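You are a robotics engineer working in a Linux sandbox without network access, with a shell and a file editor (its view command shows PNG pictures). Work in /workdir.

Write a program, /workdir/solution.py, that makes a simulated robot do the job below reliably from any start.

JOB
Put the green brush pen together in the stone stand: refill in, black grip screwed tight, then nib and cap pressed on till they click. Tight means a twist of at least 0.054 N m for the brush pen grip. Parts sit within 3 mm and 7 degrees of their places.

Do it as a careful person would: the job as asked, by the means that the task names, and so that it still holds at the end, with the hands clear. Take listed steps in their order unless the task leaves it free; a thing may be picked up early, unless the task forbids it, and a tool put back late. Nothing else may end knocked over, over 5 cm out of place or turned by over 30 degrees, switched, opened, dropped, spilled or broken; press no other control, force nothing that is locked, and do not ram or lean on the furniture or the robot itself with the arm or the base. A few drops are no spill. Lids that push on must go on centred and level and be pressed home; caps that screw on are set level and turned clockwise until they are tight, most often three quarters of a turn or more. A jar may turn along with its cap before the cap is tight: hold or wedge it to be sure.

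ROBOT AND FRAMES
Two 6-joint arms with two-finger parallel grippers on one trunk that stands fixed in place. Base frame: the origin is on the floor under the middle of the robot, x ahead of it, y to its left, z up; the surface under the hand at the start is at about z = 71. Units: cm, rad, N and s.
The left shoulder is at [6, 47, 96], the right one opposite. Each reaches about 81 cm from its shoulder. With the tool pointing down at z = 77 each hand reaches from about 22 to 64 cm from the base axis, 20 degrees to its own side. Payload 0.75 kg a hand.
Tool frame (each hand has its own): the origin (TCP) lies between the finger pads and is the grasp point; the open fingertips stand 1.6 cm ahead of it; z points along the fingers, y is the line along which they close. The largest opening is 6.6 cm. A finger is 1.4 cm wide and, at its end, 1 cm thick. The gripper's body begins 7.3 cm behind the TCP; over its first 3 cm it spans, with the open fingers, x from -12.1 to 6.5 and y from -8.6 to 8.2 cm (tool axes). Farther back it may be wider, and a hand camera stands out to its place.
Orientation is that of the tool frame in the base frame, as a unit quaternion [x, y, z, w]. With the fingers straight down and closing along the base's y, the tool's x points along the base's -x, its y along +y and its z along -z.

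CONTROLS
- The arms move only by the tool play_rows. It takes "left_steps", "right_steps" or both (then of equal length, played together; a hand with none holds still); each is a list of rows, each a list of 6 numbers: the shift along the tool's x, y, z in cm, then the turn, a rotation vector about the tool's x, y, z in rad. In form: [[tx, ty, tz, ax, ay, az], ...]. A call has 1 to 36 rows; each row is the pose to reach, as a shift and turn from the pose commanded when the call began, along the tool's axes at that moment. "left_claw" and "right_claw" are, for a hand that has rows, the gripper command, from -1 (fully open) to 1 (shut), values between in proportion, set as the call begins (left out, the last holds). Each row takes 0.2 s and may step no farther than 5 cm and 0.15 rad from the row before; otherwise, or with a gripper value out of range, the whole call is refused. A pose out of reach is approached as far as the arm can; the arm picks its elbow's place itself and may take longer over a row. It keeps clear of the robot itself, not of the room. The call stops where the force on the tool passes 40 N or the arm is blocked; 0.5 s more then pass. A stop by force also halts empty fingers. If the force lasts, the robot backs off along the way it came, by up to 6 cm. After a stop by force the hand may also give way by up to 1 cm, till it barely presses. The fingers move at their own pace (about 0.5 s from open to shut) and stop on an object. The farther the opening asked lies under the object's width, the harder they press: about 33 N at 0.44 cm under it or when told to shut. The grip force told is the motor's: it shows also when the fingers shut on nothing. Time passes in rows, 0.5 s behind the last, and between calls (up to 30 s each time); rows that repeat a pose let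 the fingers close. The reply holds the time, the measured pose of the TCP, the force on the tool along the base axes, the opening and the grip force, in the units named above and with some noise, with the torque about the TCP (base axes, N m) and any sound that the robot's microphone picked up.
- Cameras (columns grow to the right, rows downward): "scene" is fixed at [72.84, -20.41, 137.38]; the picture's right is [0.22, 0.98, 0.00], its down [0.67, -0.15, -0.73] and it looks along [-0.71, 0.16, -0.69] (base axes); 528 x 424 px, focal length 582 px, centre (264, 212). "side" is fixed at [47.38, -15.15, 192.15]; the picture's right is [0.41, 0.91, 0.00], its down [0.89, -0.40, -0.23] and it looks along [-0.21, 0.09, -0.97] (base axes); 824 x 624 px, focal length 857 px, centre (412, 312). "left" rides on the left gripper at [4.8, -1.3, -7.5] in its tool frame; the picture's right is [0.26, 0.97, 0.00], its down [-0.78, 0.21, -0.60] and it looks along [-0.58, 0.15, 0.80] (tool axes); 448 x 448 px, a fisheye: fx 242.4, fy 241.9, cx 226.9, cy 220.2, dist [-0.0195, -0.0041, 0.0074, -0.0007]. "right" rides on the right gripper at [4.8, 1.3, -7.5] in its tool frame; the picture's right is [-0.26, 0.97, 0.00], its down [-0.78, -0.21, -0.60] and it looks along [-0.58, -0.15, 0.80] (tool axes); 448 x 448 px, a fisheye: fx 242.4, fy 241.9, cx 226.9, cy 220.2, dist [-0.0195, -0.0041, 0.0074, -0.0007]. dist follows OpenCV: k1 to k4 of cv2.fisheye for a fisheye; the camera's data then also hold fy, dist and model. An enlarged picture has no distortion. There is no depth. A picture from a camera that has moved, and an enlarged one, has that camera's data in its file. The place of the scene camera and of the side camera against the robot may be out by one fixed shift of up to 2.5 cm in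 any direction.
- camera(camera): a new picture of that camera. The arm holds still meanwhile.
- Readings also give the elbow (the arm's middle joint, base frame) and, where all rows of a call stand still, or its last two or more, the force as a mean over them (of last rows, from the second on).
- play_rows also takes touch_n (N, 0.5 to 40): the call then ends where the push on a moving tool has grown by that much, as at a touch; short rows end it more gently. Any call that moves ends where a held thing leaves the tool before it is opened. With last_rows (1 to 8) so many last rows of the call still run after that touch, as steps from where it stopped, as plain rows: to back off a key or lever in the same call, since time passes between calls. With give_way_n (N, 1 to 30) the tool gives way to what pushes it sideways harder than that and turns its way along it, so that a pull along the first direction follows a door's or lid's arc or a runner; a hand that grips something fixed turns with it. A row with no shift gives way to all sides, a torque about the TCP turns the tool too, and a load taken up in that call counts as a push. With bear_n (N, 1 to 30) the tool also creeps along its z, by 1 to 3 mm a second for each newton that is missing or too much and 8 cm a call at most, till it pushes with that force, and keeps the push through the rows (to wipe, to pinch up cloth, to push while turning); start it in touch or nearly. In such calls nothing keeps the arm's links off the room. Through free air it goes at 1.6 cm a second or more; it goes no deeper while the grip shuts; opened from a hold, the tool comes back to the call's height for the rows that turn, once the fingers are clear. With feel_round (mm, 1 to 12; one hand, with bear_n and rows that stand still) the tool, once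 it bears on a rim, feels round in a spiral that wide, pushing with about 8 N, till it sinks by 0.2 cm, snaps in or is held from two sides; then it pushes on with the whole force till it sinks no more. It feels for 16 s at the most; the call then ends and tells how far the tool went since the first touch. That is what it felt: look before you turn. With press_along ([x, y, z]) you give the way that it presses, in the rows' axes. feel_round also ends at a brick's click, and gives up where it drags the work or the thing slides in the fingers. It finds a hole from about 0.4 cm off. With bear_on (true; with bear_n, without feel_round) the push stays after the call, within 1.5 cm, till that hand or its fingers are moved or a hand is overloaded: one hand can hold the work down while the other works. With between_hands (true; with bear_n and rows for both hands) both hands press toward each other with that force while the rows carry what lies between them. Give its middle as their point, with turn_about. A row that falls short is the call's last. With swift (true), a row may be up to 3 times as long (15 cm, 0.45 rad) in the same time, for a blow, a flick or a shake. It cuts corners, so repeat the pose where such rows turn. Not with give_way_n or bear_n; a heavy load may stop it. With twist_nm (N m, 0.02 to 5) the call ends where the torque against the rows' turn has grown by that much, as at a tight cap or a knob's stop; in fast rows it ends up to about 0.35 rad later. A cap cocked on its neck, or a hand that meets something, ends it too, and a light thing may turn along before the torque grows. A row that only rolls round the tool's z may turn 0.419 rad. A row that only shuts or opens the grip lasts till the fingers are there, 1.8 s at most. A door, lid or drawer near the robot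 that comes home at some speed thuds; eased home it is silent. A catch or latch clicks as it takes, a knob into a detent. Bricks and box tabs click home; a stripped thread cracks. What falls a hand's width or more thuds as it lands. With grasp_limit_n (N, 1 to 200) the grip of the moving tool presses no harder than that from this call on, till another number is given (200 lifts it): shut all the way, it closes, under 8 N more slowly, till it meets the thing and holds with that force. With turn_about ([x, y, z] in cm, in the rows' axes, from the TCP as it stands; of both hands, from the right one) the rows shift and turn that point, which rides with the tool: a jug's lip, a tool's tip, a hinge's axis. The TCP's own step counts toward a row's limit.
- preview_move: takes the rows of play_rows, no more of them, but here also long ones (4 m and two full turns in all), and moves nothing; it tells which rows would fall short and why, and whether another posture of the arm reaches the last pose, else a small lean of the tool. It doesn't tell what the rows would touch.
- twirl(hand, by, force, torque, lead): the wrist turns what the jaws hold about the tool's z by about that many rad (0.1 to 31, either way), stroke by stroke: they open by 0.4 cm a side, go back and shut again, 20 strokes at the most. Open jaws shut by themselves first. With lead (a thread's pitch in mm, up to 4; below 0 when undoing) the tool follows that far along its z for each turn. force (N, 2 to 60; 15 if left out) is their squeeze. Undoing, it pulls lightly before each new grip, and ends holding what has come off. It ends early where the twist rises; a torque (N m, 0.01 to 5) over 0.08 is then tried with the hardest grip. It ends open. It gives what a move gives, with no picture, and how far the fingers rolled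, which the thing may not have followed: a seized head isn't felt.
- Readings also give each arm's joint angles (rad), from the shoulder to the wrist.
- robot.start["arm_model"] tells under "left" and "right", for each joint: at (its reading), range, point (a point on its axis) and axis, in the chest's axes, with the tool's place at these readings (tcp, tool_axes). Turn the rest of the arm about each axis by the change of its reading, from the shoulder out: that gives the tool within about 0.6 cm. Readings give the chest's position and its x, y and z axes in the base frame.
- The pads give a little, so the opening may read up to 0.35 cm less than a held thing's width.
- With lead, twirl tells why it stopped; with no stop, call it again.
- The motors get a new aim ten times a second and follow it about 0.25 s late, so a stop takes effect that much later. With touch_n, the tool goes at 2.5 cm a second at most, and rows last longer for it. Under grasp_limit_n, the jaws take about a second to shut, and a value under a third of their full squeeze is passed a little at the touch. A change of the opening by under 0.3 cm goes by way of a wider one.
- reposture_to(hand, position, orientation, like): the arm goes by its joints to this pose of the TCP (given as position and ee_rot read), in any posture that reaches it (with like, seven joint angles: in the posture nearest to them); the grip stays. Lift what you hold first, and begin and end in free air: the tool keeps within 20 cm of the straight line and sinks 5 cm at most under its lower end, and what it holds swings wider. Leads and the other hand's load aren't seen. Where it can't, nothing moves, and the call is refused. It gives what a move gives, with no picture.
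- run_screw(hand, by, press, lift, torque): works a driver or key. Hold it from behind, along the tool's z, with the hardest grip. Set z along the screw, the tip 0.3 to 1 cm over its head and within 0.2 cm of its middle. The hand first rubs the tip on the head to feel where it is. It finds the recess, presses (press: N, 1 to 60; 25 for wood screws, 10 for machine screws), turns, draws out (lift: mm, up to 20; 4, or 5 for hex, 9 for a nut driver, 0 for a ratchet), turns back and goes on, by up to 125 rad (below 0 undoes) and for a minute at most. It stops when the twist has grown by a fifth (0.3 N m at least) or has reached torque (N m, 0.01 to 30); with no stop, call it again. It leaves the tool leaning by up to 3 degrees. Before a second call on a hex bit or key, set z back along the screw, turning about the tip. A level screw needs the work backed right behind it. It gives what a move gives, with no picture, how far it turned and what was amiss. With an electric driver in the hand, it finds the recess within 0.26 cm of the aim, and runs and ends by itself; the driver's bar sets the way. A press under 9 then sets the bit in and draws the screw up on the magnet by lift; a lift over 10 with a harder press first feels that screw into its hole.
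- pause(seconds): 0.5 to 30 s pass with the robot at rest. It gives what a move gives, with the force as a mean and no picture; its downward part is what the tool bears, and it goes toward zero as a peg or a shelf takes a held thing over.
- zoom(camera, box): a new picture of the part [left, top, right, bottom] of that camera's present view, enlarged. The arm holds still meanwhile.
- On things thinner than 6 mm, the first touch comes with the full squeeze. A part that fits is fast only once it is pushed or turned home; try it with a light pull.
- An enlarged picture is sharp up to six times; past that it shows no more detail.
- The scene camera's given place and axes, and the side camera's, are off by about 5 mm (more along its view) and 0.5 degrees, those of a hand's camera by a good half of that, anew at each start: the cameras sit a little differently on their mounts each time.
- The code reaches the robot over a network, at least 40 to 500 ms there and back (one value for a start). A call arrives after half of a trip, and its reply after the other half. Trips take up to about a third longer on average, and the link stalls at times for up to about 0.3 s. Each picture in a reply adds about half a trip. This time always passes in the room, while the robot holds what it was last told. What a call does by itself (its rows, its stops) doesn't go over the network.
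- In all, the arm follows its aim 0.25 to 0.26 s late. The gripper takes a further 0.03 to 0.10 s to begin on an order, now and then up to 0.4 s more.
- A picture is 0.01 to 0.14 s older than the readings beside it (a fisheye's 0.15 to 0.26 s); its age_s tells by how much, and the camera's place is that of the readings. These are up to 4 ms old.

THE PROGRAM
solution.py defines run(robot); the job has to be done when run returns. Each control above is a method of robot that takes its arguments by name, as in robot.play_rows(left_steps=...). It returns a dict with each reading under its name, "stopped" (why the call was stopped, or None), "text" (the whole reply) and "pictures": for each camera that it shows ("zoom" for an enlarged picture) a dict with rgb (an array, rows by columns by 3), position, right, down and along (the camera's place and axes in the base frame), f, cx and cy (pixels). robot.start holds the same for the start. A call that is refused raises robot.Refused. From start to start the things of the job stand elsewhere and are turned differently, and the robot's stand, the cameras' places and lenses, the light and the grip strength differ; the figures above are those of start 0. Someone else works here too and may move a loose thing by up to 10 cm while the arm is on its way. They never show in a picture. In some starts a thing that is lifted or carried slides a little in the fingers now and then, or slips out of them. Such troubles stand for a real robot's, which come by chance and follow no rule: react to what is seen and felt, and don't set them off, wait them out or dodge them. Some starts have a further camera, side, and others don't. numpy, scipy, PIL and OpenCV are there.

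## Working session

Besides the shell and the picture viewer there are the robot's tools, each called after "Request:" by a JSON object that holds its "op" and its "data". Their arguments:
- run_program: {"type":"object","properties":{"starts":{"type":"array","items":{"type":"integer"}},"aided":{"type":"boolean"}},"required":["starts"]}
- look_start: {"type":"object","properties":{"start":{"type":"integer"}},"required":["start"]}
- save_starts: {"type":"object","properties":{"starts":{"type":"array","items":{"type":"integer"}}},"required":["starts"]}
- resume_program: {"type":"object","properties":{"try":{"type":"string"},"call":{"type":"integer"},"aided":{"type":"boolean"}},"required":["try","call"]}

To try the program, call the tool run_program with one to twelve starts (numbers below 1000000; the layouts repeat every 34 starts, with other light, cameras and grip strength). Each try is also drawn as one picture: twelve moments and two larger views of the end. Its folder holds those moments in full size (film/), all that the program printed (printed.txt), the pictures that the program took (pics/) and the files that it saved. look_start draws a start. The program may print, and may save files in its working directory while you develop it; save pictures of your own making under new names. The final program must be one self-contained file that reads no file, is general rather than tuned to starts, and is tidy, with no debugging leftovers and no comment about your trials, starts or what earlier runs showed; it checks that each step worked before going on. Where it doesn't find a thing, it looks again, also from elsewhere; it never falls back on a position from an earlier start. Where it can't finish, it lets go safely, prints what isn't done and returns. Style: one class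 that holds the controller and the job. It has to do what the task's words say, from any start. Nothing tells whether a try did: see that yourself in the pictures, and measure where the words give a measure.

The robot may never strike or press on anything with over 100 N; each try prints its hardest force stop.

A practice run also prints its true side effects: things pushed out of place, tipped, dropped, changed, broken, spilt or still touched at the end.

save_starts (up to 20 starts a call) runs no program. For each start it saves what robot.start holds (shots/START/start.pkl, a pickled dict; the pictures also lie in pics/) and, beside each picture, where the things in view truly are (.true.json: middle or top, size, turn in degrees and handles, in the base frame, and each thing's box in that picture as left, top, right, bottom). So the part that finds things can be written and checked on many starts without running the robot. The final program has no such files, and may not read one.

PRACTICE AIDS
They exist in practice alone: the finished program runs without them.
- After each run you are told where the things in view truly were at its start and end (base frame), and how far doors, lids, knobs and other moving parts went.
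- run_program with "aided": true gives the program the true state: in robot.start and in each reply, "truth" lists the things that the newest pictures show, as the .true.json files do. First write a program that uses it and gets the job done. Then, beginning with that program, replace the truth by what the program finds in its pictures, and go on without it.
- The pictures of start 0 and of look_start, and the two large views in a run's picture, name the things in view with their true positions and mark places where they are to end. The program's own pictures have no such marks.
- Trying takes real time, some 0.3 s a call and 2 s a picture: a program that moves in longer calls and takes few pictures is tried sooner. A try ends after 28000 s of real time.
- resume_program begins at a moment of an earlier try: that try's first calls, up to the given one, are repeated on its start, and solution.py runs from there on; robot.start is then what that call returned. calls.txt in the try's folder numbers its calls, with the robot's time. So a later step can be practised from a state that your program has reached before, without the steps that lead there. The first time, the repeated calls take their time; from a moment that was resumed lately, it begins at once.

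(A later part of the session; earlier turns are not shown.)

```bash
cd /workdir; python3 -c "
import pickle,json,glob
for s in range(40):
    d=pickle.load(open(f'shots/{s}/start.pkl','rb'))
    th={}
    for f in glob.glob(f'shots/{s}/pics/*.true.json'):
        for t in json.load(open(f))['things']: th[t['name']]=t
    print(s, 'L',d['left_position'],'R',d['right_position'], [k for k in ('scene','side','left','right') if k in d], 'chest', d['chest position'])
    for n,t in sorted(th.items()):
        print('    ',n,t['centre'],t.get('size'),t.get('yaw'),t.get('tilt'),t.get('foot_top_z'))
" | head -330
```

```text
0 L [35.17, 4.08, 97.21] R [34.26, -24.06, 108.86] [] chest [-0.01, -0.02, 95.99]
     brush nib [39.0, -2.0, 76.3] [1.0, 1.0, 4.5] -90.0 0 [74.1, 78.6]
     brush pen barrel [39.0, -7.0, 77.4] [1.6, 1.8, 9.2] -90.0 0 [72.8, 82.0]
     brush pen grip [34.0, -15.8, 77.7] [1.7, 1.7, 4.5] -72.0 2 [75.4, 80.0]
     green brush pen cap [39.0, -16.6, 77.4] [1.8, 1.8, 5.6] -90.0 0 [74.6, 80.2]
     ink refill [39.0, 2.6, 78.2] [1.0, 1.0, 10.0] -90.0 0 [73.2, 83.2]
     sponge [62.0, 9.0, 72.6] None None None None
     stone pen stand [37.0, -7.0, 73.3] [24.0, 11.2, 4.6] -90.0 0 [71.0, 75.6]
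1 L [35.23, 22.54, 99.85] R [28.49, -5.52, 104.32] [] chest [0.01, -0.0, 95.99]
     broad pen nib [57.6, -13.4, 71.4] None None None None
     brush nib [34.0, 13.0, 76.3] [1.0, 1.0, 4.5] -90.0 0 [74.1, 78.6]
     brush pen barrel [34.0, 8.0, 77.4] [1.6, 1.8, 9.2] -90.0 0 [72.8, 82.0]
     brush pen grip [31.2, 5.7, 76.5] [1.7, 1.7, 4.5] 87.0 100 [74.9, 78.1]
     dried-out brown marker [68.7, 29.6, 71.7] [1.3, 1.3, 11.8] -90.0 90 [71.0, 72.3]
     green brush pen cap [34.0, -1.6, 77.4] [1.8, 1.8, 5.6] -90.0 0 [74.6, 80.2]
     ink refill [34.0, 17.6, 78.2] [1.0, 1.0, 10.0] -90.0 0 [73.2, 83.2]
     sponge [57.0, 24.0, 72.6] None None None None
     stone pen stand [32.0, 8.0, 73.3] [24.0, 11.2, 4.6] -90.0 0 [71.0, 75.6]
2 L [35.16, 3.96, 97.26] R [39.0, -31.64, 100.73] [] chest [-0.01, 0.0, 96.0]
     blue gel pen [59.0, -43.6, 71.9] [0.8, 0.8, 14.7] -89.0 91 [71.4, 72.5]
     brush nib [34.0, -2.0, 76.3] [1.0, 1.0, 4.5] -90.0 0 [74.1, 78.6]
     brush pen barrel [34.0, -7.0, 77.4] [1.6, 1.8, 9.2] -90.0 0 [72.8, 82.0]
     brush pen grip [28.9, -11.2, 77.7] [1.7, 1.7, 4.5] 91.0 5 [75.4, 80.0]
     frosted gel pen [60.0, -37.0, 71.4] [0.8, 0.8, 12.7] -97.0 90 [71.0, 71.8]
     green brush pen cap [34.0, -16.6, 77.4] [1.8, 1.8, 5.6] -90.0 0 [74.6, 80.2]
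     ink refill [34.0, 2.6, 78.2] [1.0, 1.0, 10.0] -90.0 0 [73.2, 83.2]
     long double marker cap [60.2, -26.7, 71.6] [1.1, 1.2, 4.2] 81.0 90 [71.0, 72.2]
     red gel pen [59.2, -43.0, 71.4] [0.8, 0.8, 13.4] -88.0 90 [71.0, 71.8]
     short black twin marker cap [55.8, -46.9, 71.4] [0.9, 0.8, 2.7] 90.0 90 [71.0, 71.8]
     short fine liner cap [55.6, -44.9, 71.4] [0.8, 0.8, 2.7] 90.0 90 [71.0, 71.8]
     short grey twin marker cap [56.0, -42.7, 72.1] [0.9, 0.9, 2.7] 92.0 90 [71.6, 72.6]
     short red twin marker cap [55.8, -42.0, 71.4] [0.9, 0.9, 2.7] 92.0 90 [71.0, 71.9]
     sponge [57.0, 9.0, 72.6] None None None None
     stone pen stand [32.0, -7.0, 73.3] [24.0, 11.2, 4.6] -90.0 0 [71.0, 75.6]
     white gel pen [58.6, -39.4, 71.4] [0.8, 0.8, 13.5] -90.0 90 [71.0, 71.9]
3 L [34.7, 6.83, 97.37] R [36.93, -19.68, 99.51] [] chest [-0.01, -0.0, 96.0]
     brush nib [44.0, -2.0, 76.3] [1.0, 1.0, 4.5] -90.0 0 [74.1, 78.6]
     brush pen barrel [44.0, -7.0, 77.4] [1.6, 1.8, 9.2] -90.0 0 [72.8, 82.0]
     brush pen grip [44.0, -12.0, 77.1] [1.7, 1.7, 4.5] -90.0 0 [74.9, 79.4]
     green brush pen cap [44.0, -16.6, 77.4] [1.8, 1.8, 5.6] -90.0 0 [74.6, 80.2]
     ink refill [44.0, 2.6, 78.2] [1.0, 1.0, 10.0] -90.0 0 [73.2, 83.2]
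     left table drawer [49.1, -27.0, 61.2] None None None None
     long double marker cap [70.2, -26.7, 71.6] [1.1, 1.2, 4.2] 81.0 90 [71.0, 72.2]
     sponge [67.0, 9.0, 72.6] None None None None
     stone pen stand [42.0, -7.0, 73.3] [24.0, 11.2, 4.6] -90.0 0 [71.0, 75.6]
     thick black marker [73.2, -24.7, 71.8] [1.6, 1.6, 12.2] -97.0 90 [71.0, 72.6]
4 L [34.82, 6.5, 103.64] R [36.35, -20.69, 100.71] [] chest [0.01, -0.0, 96.0]
     broad pen nib [57.6, -28.4, 71.4] None None None None
     brush nib [34.0, -2.0, 76.3] [1.0, 1.0, 4.5] -90.0 0 [74.1, 78.6]
     brush pen barrel [34.0, -7.0, 77.4] [1.6, 1.8, 9.2] -90.0 0 [72.8, 82.0]
     brush pen grip [28.9, -9.8, 77.7] [1.7, 1.7, 4.5] 71.0 4 [75.4, 80.1]
     frosted gel pen [60.0, -37.0, 71.4] [0.8, 0.8, 12.7] -97.0 90 [71.0, 71.8]
     green brush pen cap [34.0, -16.6, 77.4] [1.8, 1.8, 5.6] -90.0 0 [74.6, 80.2]
     grey rollerball pen [63.4, -18.5, 71.5] [1.0, 1.0, 11.6] -92.0 90 [71.0, 72.0]
     grey twin-tip pen [63.7, -29.5, 71.4] [0.9, 0.9, 11.2] -100.0 90 [71.0, 71.9]
     ink refill [34.0, 2.6, 78.2] [1.0, 1.0, 10.0] -90.0 0 [73.2, 83.2]
     long double marker cap [60.2, -26.7, 71.6] [1.1, 1.2, 4.2] 81.0 90 [71.0, 72.2]
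     olive gel pen [63.3, -22.1, 71.4] [0.8, 0.8, 13.4] -94.0 90 [71.0, 71.8]
     peach gel pen [64.6, -28.5, 71.5] [0.9, 0.9, 11.8] -99.0 90 [71.0, 71.9]
     sponge [57.0, 9.0, 72.6] None None None None
     stone pen stand [32.0, -7.0, 73.3] [24.0, 11.2, 4.6] -90.0 0 [71.0, 75.6]
     thick black marker [63.2, -24.7, 71.8] [1.6, 1.6, 12.2] -97.0 90 [71.0, 72.6]
     white gel pen [58.6, -39.4, 71.4] [0.8, 0.8, 13.5] -90.0 90 [71.0, 71.9]
5 L [44.08, 37.75, 100.25] R [35.25, -2.96, 97.22] [] chest [-0.01, -0.01, 95.99]
     broad pen nib [57.6, -13.4, 71.4] None None None None
     brush nib [34.0, 13.0, 76.3] [1.0, 1.0, 4.5] -90.0 0 [74.1, 78.6]
     brush pen barrel [34.0, 8.0, 77.4] [1.6, 1.8, 9.2] -90.0 0 [72.8, 82.0]
     brush pen grip [34.0, 3.0, 77.1] [1.7, 1.7, 4.5] -90.0 0 [74.9, 79.4]
     dried-out brown marker [68.7, 29.6, 71.7] [1.3, 1.3, 11.8] -90.0 90 [71.0, 72.3]
     green brush pen cap [34.0, -1.6, 77.4] [1.8, 1.8, 5.6] -90.0 0 [74.6, 80.2]
     grey rollerball pen [63.4, -3.5, 71.5] [1.0, 1.0, 11.6] -92.0 90 [71.0, 72.0]
     grey twin-tip pen [63.7, -14.5, 71.4] [0.9, 0.9, 11.2] -100.0 90 [71.0, 71.9]
     ink refill [34.0, 17.6, 78.2] [1.0, 1.0, 10.0] -90.0 0 [73.2, 83.2]
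     long double marker cap [60.2, -11.7, 71.6] [1.1, 1.2, 4.2] 81.0 90 [71.0, 72.2]
     olive gel pen [63.3, -7.1, 71.4] [0.8, 0.8, 13.4] -94.0 90 [71.0, 71.8]
     peach gel pen [64.6, -13.5, 71.5] [0.9, 0.9, 11.8] -99.0 90 [71.0, 71.9]
     pen button [64.6, -8.1, 71.4] None None None None
     sponge [57.0, 24.0, 72.6] None None None None
     stone pen stand [32.0, 8.0, 73.3] [24.0, 11.2, 4.6] -90.0 0 [71.0, 75.6]
     thick black marker [63.2, -9.7, 71.8] [1.6, 1.6, 12.2] -97.0 90 [71.0, 72.6]
6 L [35.26, 2.46, 97.23] R [38.11, -35.98, 110.33] [] chest [0.01, -0.02, 96.01]
     brush nib [39.0, -7.0, 76.3] [1.0, 1.0, 4.5] -90.0 0 [74.1, 78.6]
     brush pen barrel [39.0, -12.0, 77.4] [1.6, 1.8, 9.2] -90.0 0 [72.8, 82.0]
     brush pen grip [39.0, -17.0, 77.1] [1.7, 1.7, 4.5] -90.0 0 [74.9, 79.4]
     green brush pen cap [39.0, -21.6, 77.4] [1.8, 1.8, 5.6] -90.0 0 [74.6, 80.2]
     ink refill [39.0, -2.4, 78.2] [1.0, 1.0, 10.0] -90.0 0 [73.2, 83.2]
     sponge [62.0, 4.0, 72.6] None None None None
     stone pen stand [37.0, -12.0, 73.3] [24.0, 11.2, 4.6] -90.0 0 [71.0, 75.6]
7 L [39.62, 13.29, 97.34] R [30.82, -17.48, 108.9] [] chest [-0.0, 0.01, 96.01]
     brush nib [44.0, 3.0, 76.3] [1.0, 1.0, 4.5] -90.0 0 [74.1, 78.6]
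     brush pen barrel [44.0, -2.0, 77.4] [1.6, 1.8, 9.2] -90.0 0 [72.8, 82.0]
     brush pen grip [44.0, -7.0, 77.1] [1.7, 1.7, 4.5] -90.0 0 [74.9, 79.4]
     green brush pen cap [44.0, -11.6, 77.4] [1.8, 1.8, 5.6] -90.0 0 [74.6, 80.2]
     ink refill [44.0, 7.6, 78.2] [1.0, 1.0, 10.0] -90.0 0 [73.2, 83.2]
     sponge [67.0, 14.0, 72.6] None None None None
     stone pen stand [42.0, -2.0, 73.3] [24.0, 11.2, 4.6] -90.0 0 [71.0, 75.6]
8 L [27.18, 10.15, 107.84] R [31.04, -17.1, 105.66] [] chest [-0.0, 0.01, 96.01]
     broad pen nib [57.6, -23.4, 71.4] None None None None
     brush nib [34.0, 3.0, 76.3] [1.0, 1.0, 4.5] -90.0 0 [74.1, 78.6]
     brush pen barrel [34.0, -2.0, 77.4] [1.6, 1.8, 9.2] -90.0 0 [72.8, 82.0]
     brush pen grip [34.0, -7.0, 77.1] [1.7, 1.7, 4.5] -90.0 0 [74.9, 79.4]
     green brush pen cap [34.0, -11.6, 77.4] [1.8, 1.8, 5.6] -90.0 0 [74.6, 80.2]
     ink refill [34.0, 7.6, 78.2] [1.0, 1.0, 10.0] -90.0 0 [73.2, 83.2]
     stone pen stand [32.0, -2.0, 73.3] [24.0, 11.2, 4.6] -90.0 0 [71.0, 75.6]
9 L [33.89, 10.28, 100.62] R [26.2, -12.45, 108.04] [] chest [0.02, -0.0, 96.0]
     brush nib [49.0, 3.0, 76.3] [1.0, 1.0, 4.5] -90.0 0 [74.1, 78.6]
     brush pen barrel [49.0, -2.0, 77.4] [1.6, 1.8, 9.2] -90.0 0 [72.8, 82.0]
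     brush pen grip [49.0, -7.0, 77.1] [1.7, 1.7, 4.5] -90.0 0 [74.9, 79.4]
     green brush pen cap [49.0, -11.6, 77.4] [1.8, 1.8, 5.6] -90.0 0 [74.6, 80.2]
     ink refill [49.0, 7.6, 78.2] [1.0, 1.0, 10.0] -90.0 0 [73.2, 83.2]
     stone pen stand [47.0, -2.0, 73.3] [24.0, 11.2, 4.6] -90.0 0 [71.0, 75.6]
10 L [35.2, 3.82, 101.71] R [37.31, -29.84, 100.57] [] chest [0.0, -0.01, 96.0]
     brush nib [44.0, -7.0, 76.3] [1.0, 1.0, 4.5] -90.0 0 [74.1, 78.6]
     brush pen barrel [44.0, -12.0, 77.4] [1.6, 1.8, 9.2] -90.0 0 [72.8, 82.0]
     brush pen grip [44.0, -17.0, 77.1] [1.7, 1.7, 4.5] -90.0 0 [74.9, 79.4]
     frosted gel pen [70.0, -42.0, 71.4] [0.8, 0.8, 12.7] -97.0 90 [71.0, 71.8]
     green brush pen cap [44.0, -21.6, 77.4] [1.8, 1.8, 5.6] -90.0 0 [74.6, 80.2]
     ink refill [44.0, -2.4, 78.2] [1.0, 1.0, 10.0] -90.0 0 [73.2, 83.2]
     left table drawer [49.1, -32.0, 61.2] None None None None
     long double marker cap [70.2, -31.7, 71.6] [1.1, 1.2, 4.2] 81.0 90 [71.0, 72.2]
     sponge [67.0, 4.0, 72.6] None None None None
     stone pen stand [42.0, -12.0, 73.3] [24.0, 11.2, 4.6] -90.0 0 [71.0, 75.6]
     white gel pen [68.6, -44.4, 71.4] [0.8, 0.8, 13.5] -90.0 90 [71.0, 71.9]
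11 L [33.5, 11.46, 100.61] R [26.68, -11.34, 106.93] [] chest [-0.01, -0.02, 96.0]
     brush nib [39.0, 3.0, 76.3] [1.0, 1.0, 4.5] -90.0 0 [74.1, 78.6]
     brush pen barrel [39.0, -2.0, 77.4] [1.6, 1.8, 9.2] -90.0 0 [72.8, 82.0]
     brush pen grip [39.0, -7.0, 77.1] [1.7, 1.7, 4.5] -90.0 0 [74.9, 79.4]
     green brush pen cap [39.0, -11.6, 77.4] [1.8, 1.8, 5.6] -90.0 0 [74.6, 80.2]
     ink refill [39.0, 7.6, 78.2] [1.0, 1.0, 10.0] -90.0 0 [73.2, 83.2]
     sponge [62.0, 14.0, 72.6] None None None None
     stone pen stand [37.0, -2.0, 73.3] [24.0, 11.2, 4.6] -90.0 0 [71.0, 75.6]
12 L [28.59, 4.94, 106.16] R [37.53, -24.71, 100.61] [] chest [-0.0, 0.02, 96.0]
     broad pen nib [62.6, -28.4, 71.4] None None None None
     brush nib [39.0, -2.0, 76.3] [1.0, 1.0, 4.5] -90.0 0 [74.1, 78.6]
     brush pen barrel [39.0, -7.0, 77.4] [1.6, 1.8, 9.2] -90.0 0 [72.8, 82.0]
     brush pen grip [39.0, -12.0, 77.1] [1.7, 1.7, 4.5] -90.0 0 [74.9, 79.4]
     frosted gel pen [65.0, -36.9, 71.4] [0.8, 0.8, 12.7] -97.0 90 [71.0, 71.8]
     green brush pen cap [39.0, -16.6, 77.4] [1.8, 1.8, 5.6] -90.0 0 [74.6, 80.2]
     grey rollerball pen [68.4, -18.5, 71.5] [1.0, 1.0, 11.6] -92.0 90 [71.0, 72.0]
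     ink refill [39.0, 2.6, 78.2] [1.0, 1.0, 10.0] -90.0 0 [73.2, 83.2]
     left table drawer [44.2, -27.0, 61.2] None None None None
     long double marker cap [65.2, -26.7, 71.6] [1.1, 1.2, 4.2] 81.0 90 [71.0, 72.2]
     olive gel pen [68.3, -22.1, 71.4] [0.8, 0.8, 13.4] -94.0 90 [71.0, 71.8]
     short grey twin marker cap [61.0, -42.6, 72.1] [0.9, 0.9, 2.7] 92.0 90 [71.6, 72.6]
     short red twin marker cap [60.8, -42.0, 71.4] [0.9, 0.9, 2.7] 92.0 90 [71.0, 71.9]
     stone pen stand [37.0, -7.0, 73.3] [24.0, 11.2, 4.6] -90.0 0 [71.0, 75.6]
     thick black marker [68.2, -24.7, 71.8] [1.6, 1.6, 12.2] -97.0 90 [71.0, 72.6]
     white gel pen [63.6, -39.4, 71.4] [0.8, 0.8, 13.5] -90.0 90 [71.0, 71.9]
13 L [34.63, 7.03, 100.91] R [45.35, -29.18, 100.01] [] chest [0.0, 0.0, 96.0]
     broad pen nib [72.6, -33.4, 71.4] None None None None
     brush nib [49.0, -7.0, 76.3] [1.0, 1.0, 4.5] -90.0 0 [74.1, 78.6]
     brush pen barrel [49.0, -12.0, 77.4] [1.6, 1.8, 9.2] -90.0 0 [72.8, 82.0]
     brush pen grip [49.0, -17.0, 77.1] [1.7, 1.7, 4.5] -90.0 0 [74.9, 79.4]
     frosted gel pen [75.0, -41.9, 71.4] [0.8, 0.8, 12.7] -97.0 90 [71.0, 71.8]
     green brush pen cap [49.0, -21.6, 77.4] [1.8, 1.8, 5.6] -90.0 0 [74.6, 80.2]
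     grey rollerball pen [78.4, -23.5, 71.5] [1.0, 1.0, 11.6] -92.0 90 [71.0, 72.0]
     ink refill [49.0, -2.4, 78.2] [1.0, 1.0, 10.0] -90.0 0 [73.2, 83.2]
     left table drawer [54.2, -32.0, 61.2] None None None None
     long double marker cap [75.2, -31.7, 71.6] [1.1, 1.2, 4.2] 81.0 90 [71.0, 72.2]
     olive gel pen [78.3, -27.1, 71.4] [0.8, 0.8, 13.4] -94.0 90 [71.0, 71.8]
     short grey twin marker cap [71.0, -47.6, 72.1] [0.9, 0.9, 2.7] 92.0 90 [71.6, 72.6]
     short red twin marker cap [70.8, -47.0, 71.4] [0.9, 0.9, 2.7] 92.0 90 [71.0, 71.9]
     stone pen stand [47.0, -12.0, 73.3] [24.0, 11.2, 4.6] -90.0 0 [71.0, 75.6]
     thick black marker [78.2, -29.7, 71.8] [1.6, 1.6, 12.2] -97.0 90 [71.0, 72.6]
     white gel pen [73.6, -44.4, 71.4] [0.8, 0.8, 13.5] -90.0 90 [71.0, 71.9]
14 L [34.13, 24.25, 107.8] R [39.64, -13.26, 97.4] [] chest [0.01, -0.01, 96.02]
     black charcoal pencil [70.8, -25.9, 71.4] [0.8, 0.8, 13.9] -88.0 90 [71.0, 71.8]
     blue gel pen [69.0, -28.6, 71.9] [0.8, 0.8, 14.7] -89.0 91 [71.4, 72.5]
     brush nib [44.0, 13.0, 76.3] [1.0, 1.0, 4.5] -90.0 0 [74.1, 78.6]
     brush pen barrel [44.0, 8.0, 77.4] [1.6, 1.8, 9.2] -90.0 0 [72.8, 82.0]
     brush pen grip [44.0, 3.0, 77.1] [1.7, 1.7, 4.5] -90.0 0 [74.9, 79.4]
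     frosted gel pen [70.0, -22.0, 71.4] [0.8, 0.8, 12.7] -97.0 90 [71.0, 71.8]
     green brush pen cap [44.0, -1.6, 77.4] [1.8, 1.8, 5.6] -90.0 0 [74.6, 80.2]
     ink refill [44.0, 17.6, 78.2] [1.0, 1.0, 10.0] -90.0 0 [73.2, 83.2]
     left table drawer [49.1, -12.0, 61.2] None None None None
     long double marker cap [70.2, -11.7, 71.6] [1.1, 1.2, 4.2] 81.0 90 [71.0, 72.2]
     short black twin marker cap [65.8, -31.9, 71.4] [0.9, 0.8, 2.7] 90.0 90 [71.0, 71.8]
     short grey twin marker cap [66.0, -27.7, 72.1] [0.9, 0.9, 2.7] 92.0 90 [71.6, 72.6]
     short red twin marker cap [65.8, -27.0, 71.4] [0.9, 0.9, 2.7] 92.0 90 [71.0, 71.9]
     stone pen stand [42.0, 8.0, 73.3] [24.0, 11.2, 4.6] -90.0 0 [71.0, 75.6]
     thick black marker [73.2, -9.7, 71.8] [1.6, 1.6, 12.2] -97.0 90 [71.0, 72.6]
     white gel pen [68.6, -24.4, 71.4] [0.8, 0.8, 13.5] -90.0 90 [71.0, 71.9]
15 L [32.03, 15.18, 102.57] R [32.82, -13.29, 101.25] [] chest [-0.0, 0.0, 95.99]
     broad pen nib [62.6, -18.4, 71.4] None None None None
     brush nib [39.0, 8.0, 76.3] [1.0, 1.0, 4.5] -90.0 0 [74.1, 78.6]
     brush pen barrel [39.0, 3.0, 77.4] [1.6, 1.8, 9.2] -90.0 0 [72.8, 82.0]
     brush pen grip [39.0, -2.0, 77.1] [1.7, 1.7, 4.5] -90.0 0 [74.9, 79.4]
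     green brush pen cap [39.0, -6.6, 77.4] [1.8, 1.8, 5.6] -90.0 0 [74.6, 80.2]
     ink refill [39.0, 12.6, 78.2] [1.0, 1.0, 10.0] -90.0 0 [73.2, 83.2]
     left table drawer [44.2, -17.0, 61.2] None None None None
     long double marker cap [65.2, -16.7, 71.6] [1.1, 1.2, 4.2] 81.0 90 [71.0, 72.2]
     sponge [62.0, 19.0, 72.6] None None None None
     stone pen stand [37.0, 3.0, 73.3] [24.0, 11.2, 4.6] -90.0 0 [71.0, 75.6]
     thick black marker [68.2, -14.7, 71.8] [1.6, 1.6, 12.2] -97.0 90 [71.0, 72.6]
     white gel pen [63.6, -29.4, 71.4] [0.8, 0.8, 13.5] -90.0 90 [71.0, 71.9]
16 L [34.15, 9.27, 104.13] R [32.59, -13.82, 105.81] [] chest [0.01, 0.02, 95.99]
     brush nib [44.0, 3.0, 76.3] [1.0, 1.0, 4.5] -90.0 0 [74.1, 78.6]
     brush pen barrel [44.0, -2.0, 77.4] [1.6, 1.8, 9.2] -90.0 0 [72.8, 82.0]
     brush pen grip [44.0, -7.0, 77.1] [1.7, 1.7, 4.5] -90.0 0 [74.9, 79.4]
     green brush pen cap [44.0, -11.6, 77.4] [1.8, 1.8, 5.6] -90.0 0 [74.6, 80.2]
     ink refill [44.0, 7.6, 78.2] [1.0, 1.0, 10.0] -90.0 0 [73.2, 83.2]
     stone pen stand [42.0, -2.0, 73.3] [24.0, 11.2, 4.6] -90.0 0 [71.0, 75.6]
17 L [32.14, 14.89, 101.33] R [32.97, -12.87, 103.12] [] chest [-0.02, 0.02, 96.01]
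     brush nib [34.0, 3.0, 76.3] [1.0, 1.0, 4.5] -90.0 0 [74.1, 78.6]
     brush pen barrel [34.0, -2.0, 77.4] [1.6, 1.8, 9.2] -90.0 0 [72.8, 82.0]
     brush pen grip [34.0, -7.0, 77.1] [1.7, 1.7, 4.5] -90.0 0 [74.9, 79.4]
     green brush pen cap [34.0, -11.6, 77.4] [1.8, 1.8, 5.6] -90.0 0 [74.6, 80.2]
     grey rollerball pen [63.4, -13.5, 71.5] [1.0, 1.0, 11.6] -92.0 90 [71.0, 72.0]
     ink refill [34.0, 7.6, 78.2] [1.0, 1.0, 10.0] -90.0 0 [73.2, 83.2]
     left table drawer [39.2, -22.0, 61.2] None None None None
     long double marker cap [60.2, -21.7, 71.6] [1.1, 1.2, 4.2] 81.0 90 [71.0, 72.2]
     olive gel pen [63.3, -17.1, 71.4] [0.8, 0.8, 13.4] -94.0 90 [71.0, 71.8]
     sponge [57.0, 14.0, 72.6] None None None None
     stone pen stand [32.0, -2.0, 73.3] [24.0, 11.2, 4.6] -90.0 0 [71.0, 75.6]
     thick black marker [63.2, -19.7, 71.8] [1.6, 1.6, 12.2] -97.0 90 [71.0, 72.6]
18 L [33.46, 11.65, 100.89] R [32.27, -14.56, 105.81] [] chest [-0.01, -0.01, 96.01]
     brush nib [49.0, 3.0, 76.3] [1.0, 1.0, 4.5] -90.0 0 [74.1, 78.6]
     brush pen barrel [49.0, -2.0, 77.4] [1.6, 1.8, 9.2] -90.0 0 [72.8, 82.0]
     brush pen grip [49.0, -7.0, 77.1] [1.7, 1.7, 4.5] -90.0 0 [74.9, 79.4]
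     green brush pen cap [49.0, -11.6, 77.4] [1.8, 1.8, 5.6] -90.0 0 [74.6, 80.2]
     ink refill [49.0, 7.6, 78.2] [1.0, 1.0, 10.0] -90.0 0 [73.2, 83.2]
     stone pen stand [47.0, -2.0, 73.3] [24.0, 11.2, 4.6] -90.0 0 [71.0, 75.6]
19 L [34.66, 6.98, 97.3] R [40.39, -34.97, 102.65] [] chest [0.01, -0.01, 96.0]
     black charcoal pencil [70.8, -45.9, 71.4] [0.8, 0.8, 13.9] -88.0 90 [71.0, 71.8]
     blue gel pen [69.0, -48.6, 71.9] [0.8, 0.8, 14.7] -89.0 91 [71.4, 72.5]
     broad pen nib [67.6, -33.4, 71.4] None None None None
     brush nib [44.0, -7.0, 76.3] [1.0, 1.0, 4.5] -90.0 0 [74.1, 78.6]
     brush pen barrel [44.0, -12.0, 77.4] [1.6, 1.8, 9.2] -90.0 0 [72.8, 82.0]
     brush pen grip [44.0, -17.0, 77.1] [1.7, 1.7, 4.5] -90.0 0 [74.9, 79.4]
     frosted gel pen [70.0, -41.9, 71.4] [0.8, 0.8, 12.7] -97.0 90 [71.0, 71.8]
     green brush pen cap [44.0, -21.6, 77.4] [1.8, 1.8, 5.6] -90.0 0 [74.6, 80.2]
     ink refill [44.0, -2.4, 78.2] [1.0, 1.0, 10.0] -90.0 0 [73.2, 83.2]
     left table drawer [49.2, -32.0, 61.2] None None None None
     long double marker cap [70.2, -31.7, 71.6] [1.1, 1.2, 4.2] 81.0 90 [71.0, 72.2]
     short grey twin marker cap [66.0, -47.6, 72.1] [0.9, 0.9, 2.7] 92.0 90 [71.6, 72.6]
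     sponge [67.0, 4.0, 72.6] None None None None
     stone pen stand [42.0, -12.0, 73.3] [24.0, 11.2, 4.6] -90.0 0 [71.0, 75.6]
     thick black marker [73.2, -29.7, 71.8] [1.6, 1.6, 12.2] -97.0 90 [71.0, 72.6]
     white gel pen [68.6, -44.4, 71.4] [0.8, 0.8, 13.5] -90.0 90 [71.0, 71.9]
20 L [32.71, 13.58, 100.06] R [26.39, -11.96, 107.76] [] chest [-0.01, -0.01, 96.01]
     brush nib [39.0, 3.0, 76.3] [1.0, 1.0, 4.5] -90.0 0 [74.1, 78.6]
     brush pen barrel [39.0, -2.0, 77.4] [1.6, 1.8, 9.2] -90.0 0 [72.8, 82.0]
     brush pen grip [39.0, -7.0, 77.1] [1.7, 1.7, 4.5] -90.0 0 [74.9, 79.4]
     green brush pen cap [39.0, -11.6, 77.4] [1.8, 1.8, 5.6] -90.0 0 [74.6, 80.2]
     ink refill [39.0, 7.6, 78.2] [1.0, 1.0, 10.0] -90.0 0 [73.2, 83.2]
     sponge [62.0, 14.0, 72.6] None None None None
     stone pen stand [37.0, -2.0, 73.3] [24.0, 11.2, 4.6] -90.0 0 [71.0, 75.6]
21 L [34.96, 5.29, 97.28] R [33.61, -24.92, 107.7] [] chest [0.02, 0.01, 96.01]
     brush nib [39.0, -2.0, 76.3] [1.0, 1.0, 4.5] -90.0 0 [74.1, 78.6]
     brush pen barrel [39.0, -7.0, 77.4] [1.6, 1.8, 9.2] -90.0 0 [72.8, 82.0]
     brush pen grip [39.0, -12.0, 77.1] [1.7, 1.7, 4.5] -90.0 0 [74.9, 79.4]
     green brush pen cap [39.0, -16.6, 77.4] [1.8, 1.8, 5.6] -90.0 0 [74.6, 80.2]
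     ink refill [39.0, 2.6, 78.2] [1.0, 1.0, 10.0] -90.0 0 [73.2, 83.2]
     sponge [62.0, 9.0, 72.6] None None None None
     stone pen stand [37.0, -7.0, 73.3] [24.0, 11.2, 4.6] -90.0 0 [71.0, 75.6]
22 L [34.74, 6.61, 97.26] R [35.97, -29.18, 103.66] [] chest [-0.01, -0.02, 96.01]
     brush nib [49.0, -7.0, 76.3] [1.0, 1.0, 4.5] -90.0 0 [74.1, 78.6]
     brush pen barrel [49.0, -12.0, 77.4] [1.6, 1.8, 9.2] -90.0 0 [72.8, 82.0]
     brush pen grip [49.0, -17.0, 77.1] [1.7, 1.7, 4.5] -90.0 0 [74.9, 79.4]
     green brush pen cap [49.0, -21.6, 77.4] [1.8, 1.8, 5.6] -90.0 0 [74.6, 80.2]
     ink refill [49.0, -2.4, 78.2] [1.0, 1.0, 10.0] -90.0 0 [73.2, 83.2]
     stone pen stand [47.0, -12.0, 73.3] [24.0, 11.2, 4.6] -90.0 0 [71.0, 75.6]
23 L [32.49, 26.31, 108.8] R [34.87, -6.1, 101.73] [] chest [-0.0, 0.01, 96.0]
     broad pen nib [67.6, -13.4, 71.4] None None None None
     brush nib [44.0, 13.0, 76.3] [1.0, 1.0, 4.5] -90.0 0 [74.1, 78.6]
     brush pen barrel [44.0, 8.0, 77.4] [1.6, 1.8, 9.2] -90.0 0 [72.8, 82.0]
     brush pen grip [44.0, 3.0, 77.1] [1.7, 1.7, 4.5] -90.0 0 [74.9, 79.4]
     green brush pen cap [44.0, -1.6, 77.4] [1.8, 1.8, 5.6] -90.0 0 [74.6, 80.2]
     ink refill [44.0, 17.6, 78.2] [1.0, 1.0, 10.0] -90.0 0 [73.2, 83.2]
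     left table drawer [49.1, -12.0, 61.2] None None None None
     stone pen stand [42.0, 8.0, 73.3] [24.0, 11.2, 4.6] -90.0 0 [71.0, 75.6]
24 L [26.42, 12.1, 108.71] R [34.43, -8.19, 100.01] [] chest [0.0, 0.02, 95.99]
     brush nib [39.0, 8.0, 76.3] [1.0, 1.0, 4.5] -90.0 0 [74.1, 78.6]
     brush pen barrel [39.0, 3.0, 77.4] [1.6, 1.8, 9.2] -90.0 0 [72.8, 82.0]
     brush pen grip [39.0, -2.0, 77.1] [1.7, 1.7, 4.5] -90.0 0 [74.9, 79.4]
     green brush pen cap [39.0, -6.6, 77.4] [1.8, 1.8, 5.6] -90.0 0 [74.6, 80.2]
     grey rollerball pen [68.4, -8.5, 71.5] [1.0, 1.0, 11.6] -92.0 90 [71.0, 72.0]
     ink refill [39.0, 12.6, 78.2] [1.0, 1.0, 10.0] -90.0 0 [73.2, 83.2]
     left table drawer [44.2, -17.0, 61.2] None None None None
     long double marker cap [65.2, -16.7, 71.6] [1.1, 1.2, 4.2] 81.0 90 [71.0, 72.2]
     olive gel pen [68.3, -12.1, 71.4] [0.8, 0.8, 13.4] -94.0 90 [71.0, 71.8]
     stone pen stand [37.0, 3.0, 73.3] [24.0, 11.2, 4.6] -90.0 0 [71.0, 75.6]
     thick black marker [68.2, -14.7, 71.8] [1.6, 1.6, 12.2] -97.0 90 [71.0, 72.6]
25 L [34.68, 6.91, 101.72] R [45.07, -33.84, 102.04] [] chest [-0.0, 0.02, 96.0]
     black charcoal pencil [70.8, -45.9, 71.4] [0.8, 0.8, 13.9] -88.0 90 [71.0, 71.8]
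     blue gel pen [69.0, -48.6, 71.9] [0.8, 0.8, 14.7] -89.0 91 [71.4, 72.5]
     brush nib [44.0, -7.0, 76.3] [1.0, 1.0, 4.5] -90.0 0 [74.1, 78.6]
     brush pen barrel [44.0, -12.0, 77.4] [1.6, 1.8, 9.2] -90.0 0 [72.8, 82.0]
     brush pen grip [44.0, -17.0, 77.1] [1.7, 1.7, 4.5] -90.0 0 [74.9, 79.4]
     frosted gel pen [70.0, -42.0, 71.4] [0.8, 0.8, 12.7] -97.0 90 [71.0, 71.8]
     green brush pen cap [44.0, -21.6, 77.4] [1.8, 1.8, 5.6] -90.0 0 [74.6, 80.2]
     ink refill [44.0, -2.4, 78.2] [1.0, 1.0, 10.0] -90.0 0 [73.2, 83.2]
     left table drawer [49.1, -32.0, 61.2] None None None None
     long double marker cap [70.2, -31.7, 71.6] [1.1, 1.2, 4.2] 81.0 90 [71.0, 72.2]
     short black twin marker cap [65.8, -51.9, 71.4] [0.9, 0.8, 2.7] 90.0 90 [71.0, 71.8]
     short grey twin marker cap [65.9, -47.7, 72.1] [0.9, 0.9, 2.7] 92.0 90 [71.6, 72.6]
     short red twin marker cap [65.8, -47.0, 71.4] [0.9, 0.9, 2.7] 92.0 90 [71.0, 71.9]
     stone pen stand [42.0, -12.0, 73.3] [24.0, 11.2, 4.6] -90.0 0 [71.0, 75.6]
     thick black marker [73.2, -29.7, 71.8] [1.6, 1.6, 12.2] -97.0 90 [71.0, 72.6]
     white gel pen [68.6, -44.4, 71.4] [0.8, 0.8, 13.5] -90.0 90 [71.0, 71.9]
26 L [26.23, 12.5, 107.37] R [35.75, -21.75, 106.0] [] chest [0.01, -0.02, 95.98]
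     broad pen nib [62.6, -23.4, 71.4] None None None None
     brush nib [39.0, 3.0, 76.3] [1.0, 1.0, 4.5] -90.0 0 [74.1, 78.6]
     brush pen barrel [39.0, -2.0, 77.4] [1.6, 1.8, 9.2] -90.0 0 [72.8, 82.0]
     brush pen grip [39.0, -7.0, 77.1] [1.7, 1.7, 4.5] -90.0 0 [74.9, 79.4]
     green brush pen cap [39.0, -11.6, 77.4] [1.8, 1.8, 5.6] -90.0 0 [74.6, 80.2]
     ink refill [39.0, 7.6, 78.2] [1.0, 1.0, 10.0] -90.0 0 [73.2, 83.2]
     stone pen stand [37.0, -2.0, 73.3] [24.0, 11.2, 4.6] -90.0 0 [71.0, 75.6]
27 L [34.52, 7.74, 97.29] R [36.78, -19.87, 101.5] [] chest [-0.01, 0.01, 96.01]
     broad pen nib [62.6, -28.4, 71.4] None None None None
     brush nib [39.0, -2.0, 76.3] [1.0, 1.0, 4.5] -90.0 0 [74.1, 78.6]
     brush pen barrel [39.0, -7.0, 77.4] [1.6, 1.8, 9.2] -90.0 0 [72.8, 82.0]
     brush pen grip [39.0, -12.0, 77.1] [1.7, 1.7, 4.5] -90.0 0 [74.9, 79.4]
     frosted gel pen [65.0, -37.0, 71.4] [0.8, 0.8, 12.7] -97.0 90 [71.0, 71.8]
     green brush pen cap [39.0, -16.6, 77.4] [1.8, 1.8, 5.6] -90.0 0 [74.6, 80.2]
     grey rollerball pen [68.4, -18.5, 71.5] [1.0, 1.0, 11.6] -92.0 90 [71.0, 72.0]
     ink refill [39.0, 2.6, 78.2] [1.0, 1.0, 10.0] -90.0 0 [73.2, 83.2]
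     left table drawer [44.1, -27.0, 61.2] None None None None
     long double marker cap [65.2, -26.7, 71.6] [1.1, 1.2, 4.2] 81.0 90 [71.0, 72.2]
     olive gel pen [68.3, -22.1, 71.4] [0.8, 0.8, 13.4] -94.0 90 [71.0, 71.8]
     short grey twin marker cap [61.0, -42.7, 72.1] [0.9, 0.9, 2.7] 92.0 90 [71.6, 72.6]
     sponge [62.0, 9.0, 72.6] None None None None
     stone pen stand [37.0, -7.0, 73.3] [24.0, 11.2, 4.6] -90.0 0 [71.0, 75.6]
     thick black marker [68.2, -24.7, 71.8] [1.6, 1.6, 12.2] -97.0 90 [71.0, 72.6]
     white gel pen [63.6, -39.4, 71.4] [0.8, 0.8, 13.5] -90.0 90 [71.0, 71.9]
28 L [34.59, 7.71, 100.97] R [37.67, -29.72, 107.48] [] chest [0.02, -0.01, 95.99]
     brush nib [49.0, -7.0, 76.3] [1.0, 1.0, 4.5] -90.0 0 [74.1, 78.6]
     brush pen barrel [49.0, -12.0, 77.4] [1.6, 1.8, 9.2] -90.0 0 [72.8, 82.0]
     brush pen grip [49.0, -17.0, 77.1] [1.7, 1.7, 4.5] -90.0 0 [74.9, 79.4]
     green brush pen cap [49.0, -21.6, 77.4] [1.8, 1.8, 5.6] -90.0 0 [74.6, 80.2]Exception ignored on flushing sys.stdout:
BrokenPipeError: [Errno 32] Broken pipe
```

```bash
cd /workdir; python3 -c "
import pickle,json,glob
import numpy as np
for s in range(40):
    d=pickle.load(open(f'shots/{s}/start.pkl','rb'))
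    th={}
    for f in glob.glob(f'shots/{s}/pics/*.true.json'):
        for t in json.load(open(f))['things']: th[t['name']]=t
    st=np.array(th['stone pen stand']['centre'])
    print(s, st, th['stone pen stand']['yaw'], list(d['pictures'].keys()), end=' | ')
    for n in ['brush pen grip','brush nib','green brush pen cap','ink refill','brush pen barrel']:
        t=th.get(n)
        if t: print(np.round(np.array(t['centre'])-st,1),t.get('yaw'),t.get('tilt'),end=' | ')
    print()
"
```

```text
0 [37.  -7.  73.3] -90.0 ['scene', 'right', 'left', 'side'] | [-3.  -8.8  4.4] -72.0 2 | [2. 5. 3.] -90.0 0 | [ 2.  -9.6  4.1] -90.0 0 | [2.  9.6 4.9] -90.0 0 | [2.  0.  4.1] -90.0 0 | 
1 [32.   8.  73.3] -90.0 ['scene', 'right', 'left', 'side'] | [-0.8 -2.3  3.2] 87.0 100 | [2. 5. 3.] -90.0 0 | [ 2.  -9.6  4.1] -90.0 0 | [2.  9.6 4.9] -90.0 0 | [2.  0.  4.1] -90.0 0 | 
2 [32.  -7.  73.3] -90.0 ['scene', 'right', 'left', 'side'] | [-3.1 -4.2  4.4] 91.0 5 | [2. 5. 3.] -90.0 0 | [ 2.  -9.6  4.1] -90.0 0 | [2.  9.6 4.9] -90.0 0 | [2.  0.  4.1] -90.0 0 | 
3 [42.  -7.  73.3] -90.0 ['scene', 'right', 'left', 'side'] | [ 2.  -5.   3.8] -90.0 0 | [2. 5. 3.] -90.0 0 | [ 2.  -9.6  4.1] -90.0 0 | [2.  9.6 4.9] -90.0 0 | [2.  0.  4.1] -90.0 0 | 
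4 [32.  -7.  73.3] -90.0 ['scene', 'right', 'left', 'side'] | [-3.1 -2.8  4.4] 71.0 4 | [2. 5. 3.] -90.0 0 | [ 2.  -9.6  4.1] -90.0 0 | [2.  9.6 4.9] -90.0 0 | [2.  0.  4.1] -90.0 0 | 
5 [32.   8.  73.3] -90.0 ['scene', 'right', 'left', 'side'] | [ 2.  -5.   3.8] -90.0 0 | [2. 5. 3.] -90.0 0 | [ 2.  -9.6  4.1] -90.0 0 | [2.  9.6 4.9] -90.0 0 | [2.  0.  4.1] -90.0 0 | 
6 [ 37.  -12.   73.3] -90.0 ['scene', 'right', 'left', 'side'] | [ 2.  -5.   3.8] -90.0 0 | [2. 5. 3.] -90.0 0 | [ 2.  -9.6  4.1] -90.0 0 | [2.  9.6 4.9] -90.0 0 | [2.  0.  4.1] -90.0 0 | 
7 [42.  -2.  73.3] -90.0 ['scene', 'right', 'left', 'side'] | [ 2.  -5.   3.8] -90.0 0 | [2. 5. 3.] -90.0 0 | [ 2.  -9.6  4.1] -90.0 0 | [2.  9.6 4.9] -90.0 0 | [2.  0.  4.1] -90.0 0 | 
8 [32.  -2.  73.3] -90.0 ['scene', 'right', 'left', 'side'] | [ 2.  -5.   3.8] -90.0 0 | [2. 5. 3.] -90.0 0 | [ 2.  -9.6  4.1] -90.0 0 | [2.  9.6 4.9] -90.0 0 | [2.  0.  4.1] -90.0 0 | 
9 [47.  -2.  73.3] -90.0 ['scene', 'right', 'left', 'side'] | [ 2.  -5.   3.8] -90.0 0 | [2. 5. 3.] -90.0 0 | [ 2.  -9.6  4.1] -90.0 0 | [2.  9.6 4.9] -90.0 0 | [2.  0.  4.1] -90.0 0 | 
10 [ 42.  -12.   73.3] -90.0 ['scene', 'right', 'left', 'side'] | [ 2.  -5.   3.8] -90.0 0 | [2. 5. 3.] -90.0 0 | [ 2.  -9.6  4.1] -90.0 0 | [2.  9.6 4.9] -90.0 0 | [2.  0.  4.1] -90.0 0 | 
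11 [37.  -2.  73.3] -90.0 ['scene', 'right', 'left', 'side'] | [ 2.  -5.   3.8] -90.0 0 | [2. 5. 3.] -90.0 0 | [ 2.  -9.6  4.1] -90.0 0 | [2.  9.6 4.9] -90.0 0 | [2.  0.  4.1] -90.0 0 | 
12 [37.  -7.  73.3] -90.0 ['scene', 'right', 'left', 'side'] | [ 2.  -5.   3.8] -90.0 0 | [2. 5. 3.] -90.0 0 | [ 2.  -9.6  4.1] -90.0 0 | [2.  9.6 4.9] -90.0 0 | [2.  0.  4.1] -90.0 0 | 
13 [ 47.  -12.   73.3] -90.0 ['scene', 'right', 'left', 'side'] | [ 2.  -5.   3.8] -90.0 0 | [2. 5. 3.] -90.0 0 | [ 2.  -9.6  4.1] -90.0 0 | [2.  9.6 4.9] -90.0 0 | [2.  0.  4.1] -90.0 0 | 
14 [42.   8.  73.3] -90.0 ['scene', 'right', 'left', 'side'] | [ 2.  -5.   3.8] -90.0 0 | [2. 5. 3.] -90.0 0 | [ 2.  -9.6  4.1] -90.0 0 | [2.  9.6 4.9] -90.0 0 | [2.  0.  4.1] -90.0 0 | 
15 [37.   3.  73.3] -90.0 ['scene', 'right', 'left', 'side'] | [ 2.  -5.   3.8] -90.0 0 | [2. 5. 3.] -90.0 0 | [ 2.  -9.6  4.1] -90.0 0 | [2.  9.6 4.9] -90.0 0 | [2.  0.  4.1] -90.0 0 | 
16 [42.  -2.  73.3] -90.0 ['scene', 'right', 'left', 'side'] | [ 2.  -5.   3.8] -90.0 0 | [2. 5. 3.] -90.0 0 | [ 2.  -9.6  4.1] -90.0 0 | [2.  9.6 4.9] -90.0 0 | [2.  0.  4.1] -90.0 0 | 
17 [32.  -2.  73.3] -90.0 ['scene', 'right', 'left', 'side'] | [ 2.  -5.   3.8] -90.0 0 | [2. 5. 3.] -90.0 0 | [ 2.  -9.6  4.1] -90.0 0 | [2.  9.6 4.9] -90.0 0 | [2.  0.  4.1] -90.0 0 | 
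18 [47.  -2.  73.3] -90.0 ['scene', 'right', 'left', 'side'] | [ 2.  -5.   3.8] -90.0 0 | [2. 5. 3.] -90.0 0 | [ 2.  -9.6  4.1] -90.0 0 | [2.  9.6 4.9] -90.0 0 | [2.  0.  4.1] -90.0 0 | 
19 [ 42.  -12.   73.3] -90.0 ['scene', 'right', 'left', 'side'] | [ 2.  -5.   3.8] -90.0 0 | [2. 5. 3.] -90.0 0 | [ 2.  -9.6  4.1] -90.0 0 | [2.  9.6 4.9] -90.0 0 | [2.  0.  4.1] -90.0 0 | 
20 [37.  -2.  73.3] -90.0 ['scene', 'right', 'left', 'side'] | [ 2.  -5.   3.8] -90.0 0 | [2. 5. 3.] -90.0 0 | [ 2.  -9.6  4.1] -90.0 0 | [2.  9.6 4.9] -90.0 0 | [2.  0.  4.1] -90.0 0 | 
21 [37.  -7.  73.3] -90.0 ['scene', 'right', 'left', 'side'] | [ 2.  -5.   3.8] -90.0 0 | [2. 5. 3.] -90.0 0 | [ 2.  -9.6  4.1] -90.0 0 | [2.  9.6 4.9] -90.0 0 | [2.  0.  4.1] -90.0 0 | 
22 [ 47.  -12.   73.3] -90.0 ['scene', 'right', 'left', 'side'] | [ 2.  -5.   3.8] -90.0 0 | [2. 5. 3.] -90.0 0 | [ 2.  -9.6  4.1] -90.0 0 | [2.  9.6 4.9] -90.0 0 | [2.  0.  4.1] -90.0 0 | 
23 [42.   8.  73.3] -90.0 ['scene', 'right', 'left', 'side'] | [ 2.  -5.   3.8] -90.0 0 | [2. 5. 3.] -90.0 0 | [ 2.  -9.6  4.1] -90.0 0 | [2.  9.6 4.9] -90.0 0 | [2.  0.  4.1] -90.0 0 | 
24 [37.   3.  73.3] -90.0 ['scene', 'right', 'left', 'side'] | [ 2.  -5.   3.8] -90.0 0 | [2. 5. 3.] -90.0 0 | [ 2.  -9.6  4.1] -90.0 0 | [2.  9.6 4.9] -90.0 0 | [2.  0.  4.1] -90.0 0 | 
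25 [ 42.  -12.   73.3] -90.0 ['scene', 'right', 'left', 'side'] | [ 2.  -5.   3.8] -90.0 0 | [2. 5. 3.] -90.0 0 | [ 2.  -9.6  4.1] -90.0 0 | [2.  9.6 4.9] -90.0 0 | [2.  0.  4.1] -90.0 0 | 
26 [37.  -2.  73.3] -90.0 ['scene', 'right', 'left', 'side'] | [ 2.  -5.   3.8] -90.0 0 | [2. 5. 3.] -90.0 0 | [ 2.  -9.6  4.1] -90.0 0 | [2.  9.6 4.9] -90.0 0 | [2.  0.  4.1] -90.0 0 | 
27 [37.  -7.  73.3] -90.0 ['scene', 'right', 'left', 'side'] | [ 2.  -5.   3.8] -90.0 0 | [2. 5. 3.] -90.0 0 | [ 2.  -9.6  4.1] -90.0 0 | [2.  9.6 4.9] -90.0 0 | [2.  0.  4.1] -90.0 0 | 
28 [ 47.  -12.   73.3] -90.0 ['scene', 'right', 'left', 'side'] | [ 2.  -5.   3.8] -90.0 0 | [2. 5. 3.] -90.0 0 | [ 2.  -9.6  4.1] -90.0 0 | [2.  9.6 4.9] -90.0 0 | [2.  0.  4.1] -90.0 0 | 
29 [42.   8.  73.3] -90.0 ['scene', 'right', 'left', 'side'] | [ 2.  -5.   3.8] -90.0 0 | [2. 5. 3.] -90.0 0 | [ 2.  -9.6  4.1] -90.0 0 | [2.  9.6 4.9] -90.0 0 | [2.  0.  4.1] -90.0 0 | 
30 [37.   3.  73.3] -90.0 ['scene', 'right', 'left', 'side'] | [ 2.  -5.   3.8] -90.0 0 | [2. 5. 3.] -90.0 0 | [ 2.  -9.6  4.1] -90.0 0 | [2.  9.6 4.9] -90.0 0 | [2.  0.  4.1] -90.0 0 | 
31 [42.   8.  73.3] -90.0 ['scene', 'right', 'left', 'side'] | [ 2.  -5.   3.8] -90.0 0 | [2. 5. 3.] -90.0 0 | [ 2.  -9.6  4.1] -90.0 0 | [2.  9.6 4.9] -90.0 0 | [2.  0.  4.1] -90.0 0 | 
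32 [37.   3.  73.3] -90.0 ['scene', 'right', 'left', 'side'] | [ 2.  -5.   3.8] -90.0 0 | [2. 5. 3.] -90.0 0 | [ 2.  -9.6  4.1] -90.0 0 | [2.  9.6 4.9] -90.0 0 | [2.  0.  4.1] -90.0 0 | 
33 [37.   3.  73.3] -90.0 ['scene', 'right', 'left', 'side'] | [ 2.  -5.   3.8] -90.0 0 | [2. 5. 3.] -90.0 0 | [ 2.  -9.6  4.1] -90.0 0 | [2.  9.6 4.9] -90.0 0 | [2.  0.  4.1] -90.0 0 | 
34 [37.  -7.  73.3] -90.0 ['scene', 'right', 'left', 'side'] | [-3.  -8.8  4.4] -72.0 2 | [2. 5. 3.] -90.0 0 | [ 2.  -9.6  4.1] -90.0 0 | [2.  9.6 4.9] -90.0 0 | [2.  0.  4.1] -90.0 0 | 
35 [32.   8.  73.3] -90.0 ['scene', 'right', 'left', 'side'] | [-0.8 -2.3  3.2] 87.0 100 | [2. 5. 3.] -90.0 0 | [ 2.  -9.6  4.1] -90.0 0 | [2.  9.6 4.9] -90.0 0 | [2.  0.  4.1] -90.0 0 | 
36 [32.  -7.  73.3] -90.0 ['scene', 'right', 'left', 'side'] | [-3.1 -4.2  4.4] 91.0 5 | [2. 5. 3.] -90.0 0 | [ 2.  -9.6  4.1] -90.0 0 | [2.  9.6 4.9] -90.0 0 | [2.  0.  4.1] -90.0 0 | 
37 [42.  -7.  73.3] -90.0 ['scene', 'right', 'left', 'side'] | [ 2.  -5.   3.8] -90.0 0 | [2. 5. 3.] -90.0 0 | [ 2.  -9.6  4.1] -90.0 0 | [2.  9.6 4.9] -90.0 0 | [2.  0.  4.1] -90.0 0 | 
38 [32.  -7.  73.3] -90.0 ['scene', 'right', 'left', 'side'] | [-3.1 -2.8  4.4] 71.0 4 | [2. 5. 3.] -90.0 0 | [ 2.  -9.6  4.1] -90.0 0 | [2.  9.6 4.9] -90.0 0 | [2.  0.  4.1] -90.0 0 | 
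39 [32.   8.  73.3] -90.0 ['scene', 'right', 'left', 'side'] | [ 2.  -5.   3.8] -90.0 0 | [2. 5. 3.] -90.0 0 | [ 2.  -9.6  4.1] -90.0 0 | [2.  9.6 4.9] -90.0 0 | [2.  0.  4.1] -90.0 0 | 
```

Request:
{"op": "look_start", "data": {"start": 1}}

```text
clock: 0.0
left_position: [35.23, 22.54, 99.85]
left_ee_rot: [0.001, 1.0, 0.003, -0.003]
left_ft_force: [-0.2, 0.7, 0.4]
left_wrist_torque: [-0.01, 0.05, 0.02]
left_gripper_width: 6.61
left_grip_force: 0.0
left_joint angles: [0.696, 0.096, 0.0, 1.658, 0.0, 1.398, 0.695]
left_elbow: [12.65, 41.32, 125.16]
right_position: [28.49, -5.52, 104.32]
right_ee_rot: [0.001, 1.0, -0.006, -0.002]
right_ft_force: [0.5, 0.8, -0.4]
right_wrist_torque: [-0.08, -0.01, 0.0]
right_gripper_width: 6.61
right_grip_force: 0.1
right_joint angles: [1.075, 0.417, 0.0, 1.044, -0.002, 1.693, 1.075]
right_elbow: [14.37, -31.49, 120.81]
chest position: [0.01, -0.0, 95.99]
chest axes: [[1.0, -0.0002, 0.0], [0.0002, 1.0, 0.0], [0.0, 0.0, 1.0]]
pictures: runs/003_start1/pics/000_scene.png, runs/003_start1/pics/000_right.png, runs/003_start1/pics/000_left.png, runs/003_start1/pics/000_side.png
```

```bash
cd /workdir; mkdir -p v; cat > vt.py <<'E'
import pickle,json,glob,cv2,numpy as np
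def load(s):
    return pickle.load(open(f'shots/{s}/start.pkl','rb'))
def truth(s,cam):
    return {t['name']:t for t in json.load(open(f'shots/{s}/pics/000_{cam}.true.json'))['things']}
def save(name,rgb): cv2.imwrite('v/'+name+'.png',np.ascontiguousarray(rgb[...,::-1]))
def tile(ims,n):
    h=max(i.shape[0] for i in ims); w=max(i.shape[1] for i in ims)
    rows=(len(ims)+n-1)//n
    out=np.zeros((rows*h,n*w,3),np.uint8)
    for k,i in enumerate(ims):
        out[k//n*h:k//n*h+i.shape[0],k%n*w:k%n*w+i.shape[1]]=i
    return out
E
python3 -c "
from vt import *
ims=[]
for s in [0,1,2,3,4,5]:
    d=load(s)
    for cam in ['scene','side']:
        t=truth(s,cam).get('stone pen stand')
        im=d['pictures'][cam]['rgb']
        if t:
            l,tp,r,b=t['box']; im=im[max(0,tp-30):b+10,max(0,l-10):r+10]
        k=min(520/im.shape[1],330/im.shape[0])
        ims.append(cv2.resize(im,None,fx=k,fy=k,interpolation=cv2.INTER_CUBIC))
save('a',tile(ims,4))
ims=[]
for s in range(20):
    ims.append(cv2.resize(load(s)['pictures']['scene']['rgb'],(400,320),interpolation=cv2.INTER_AREA))
save('b',tile(ims,5))
"
```

```text
(no output)
```

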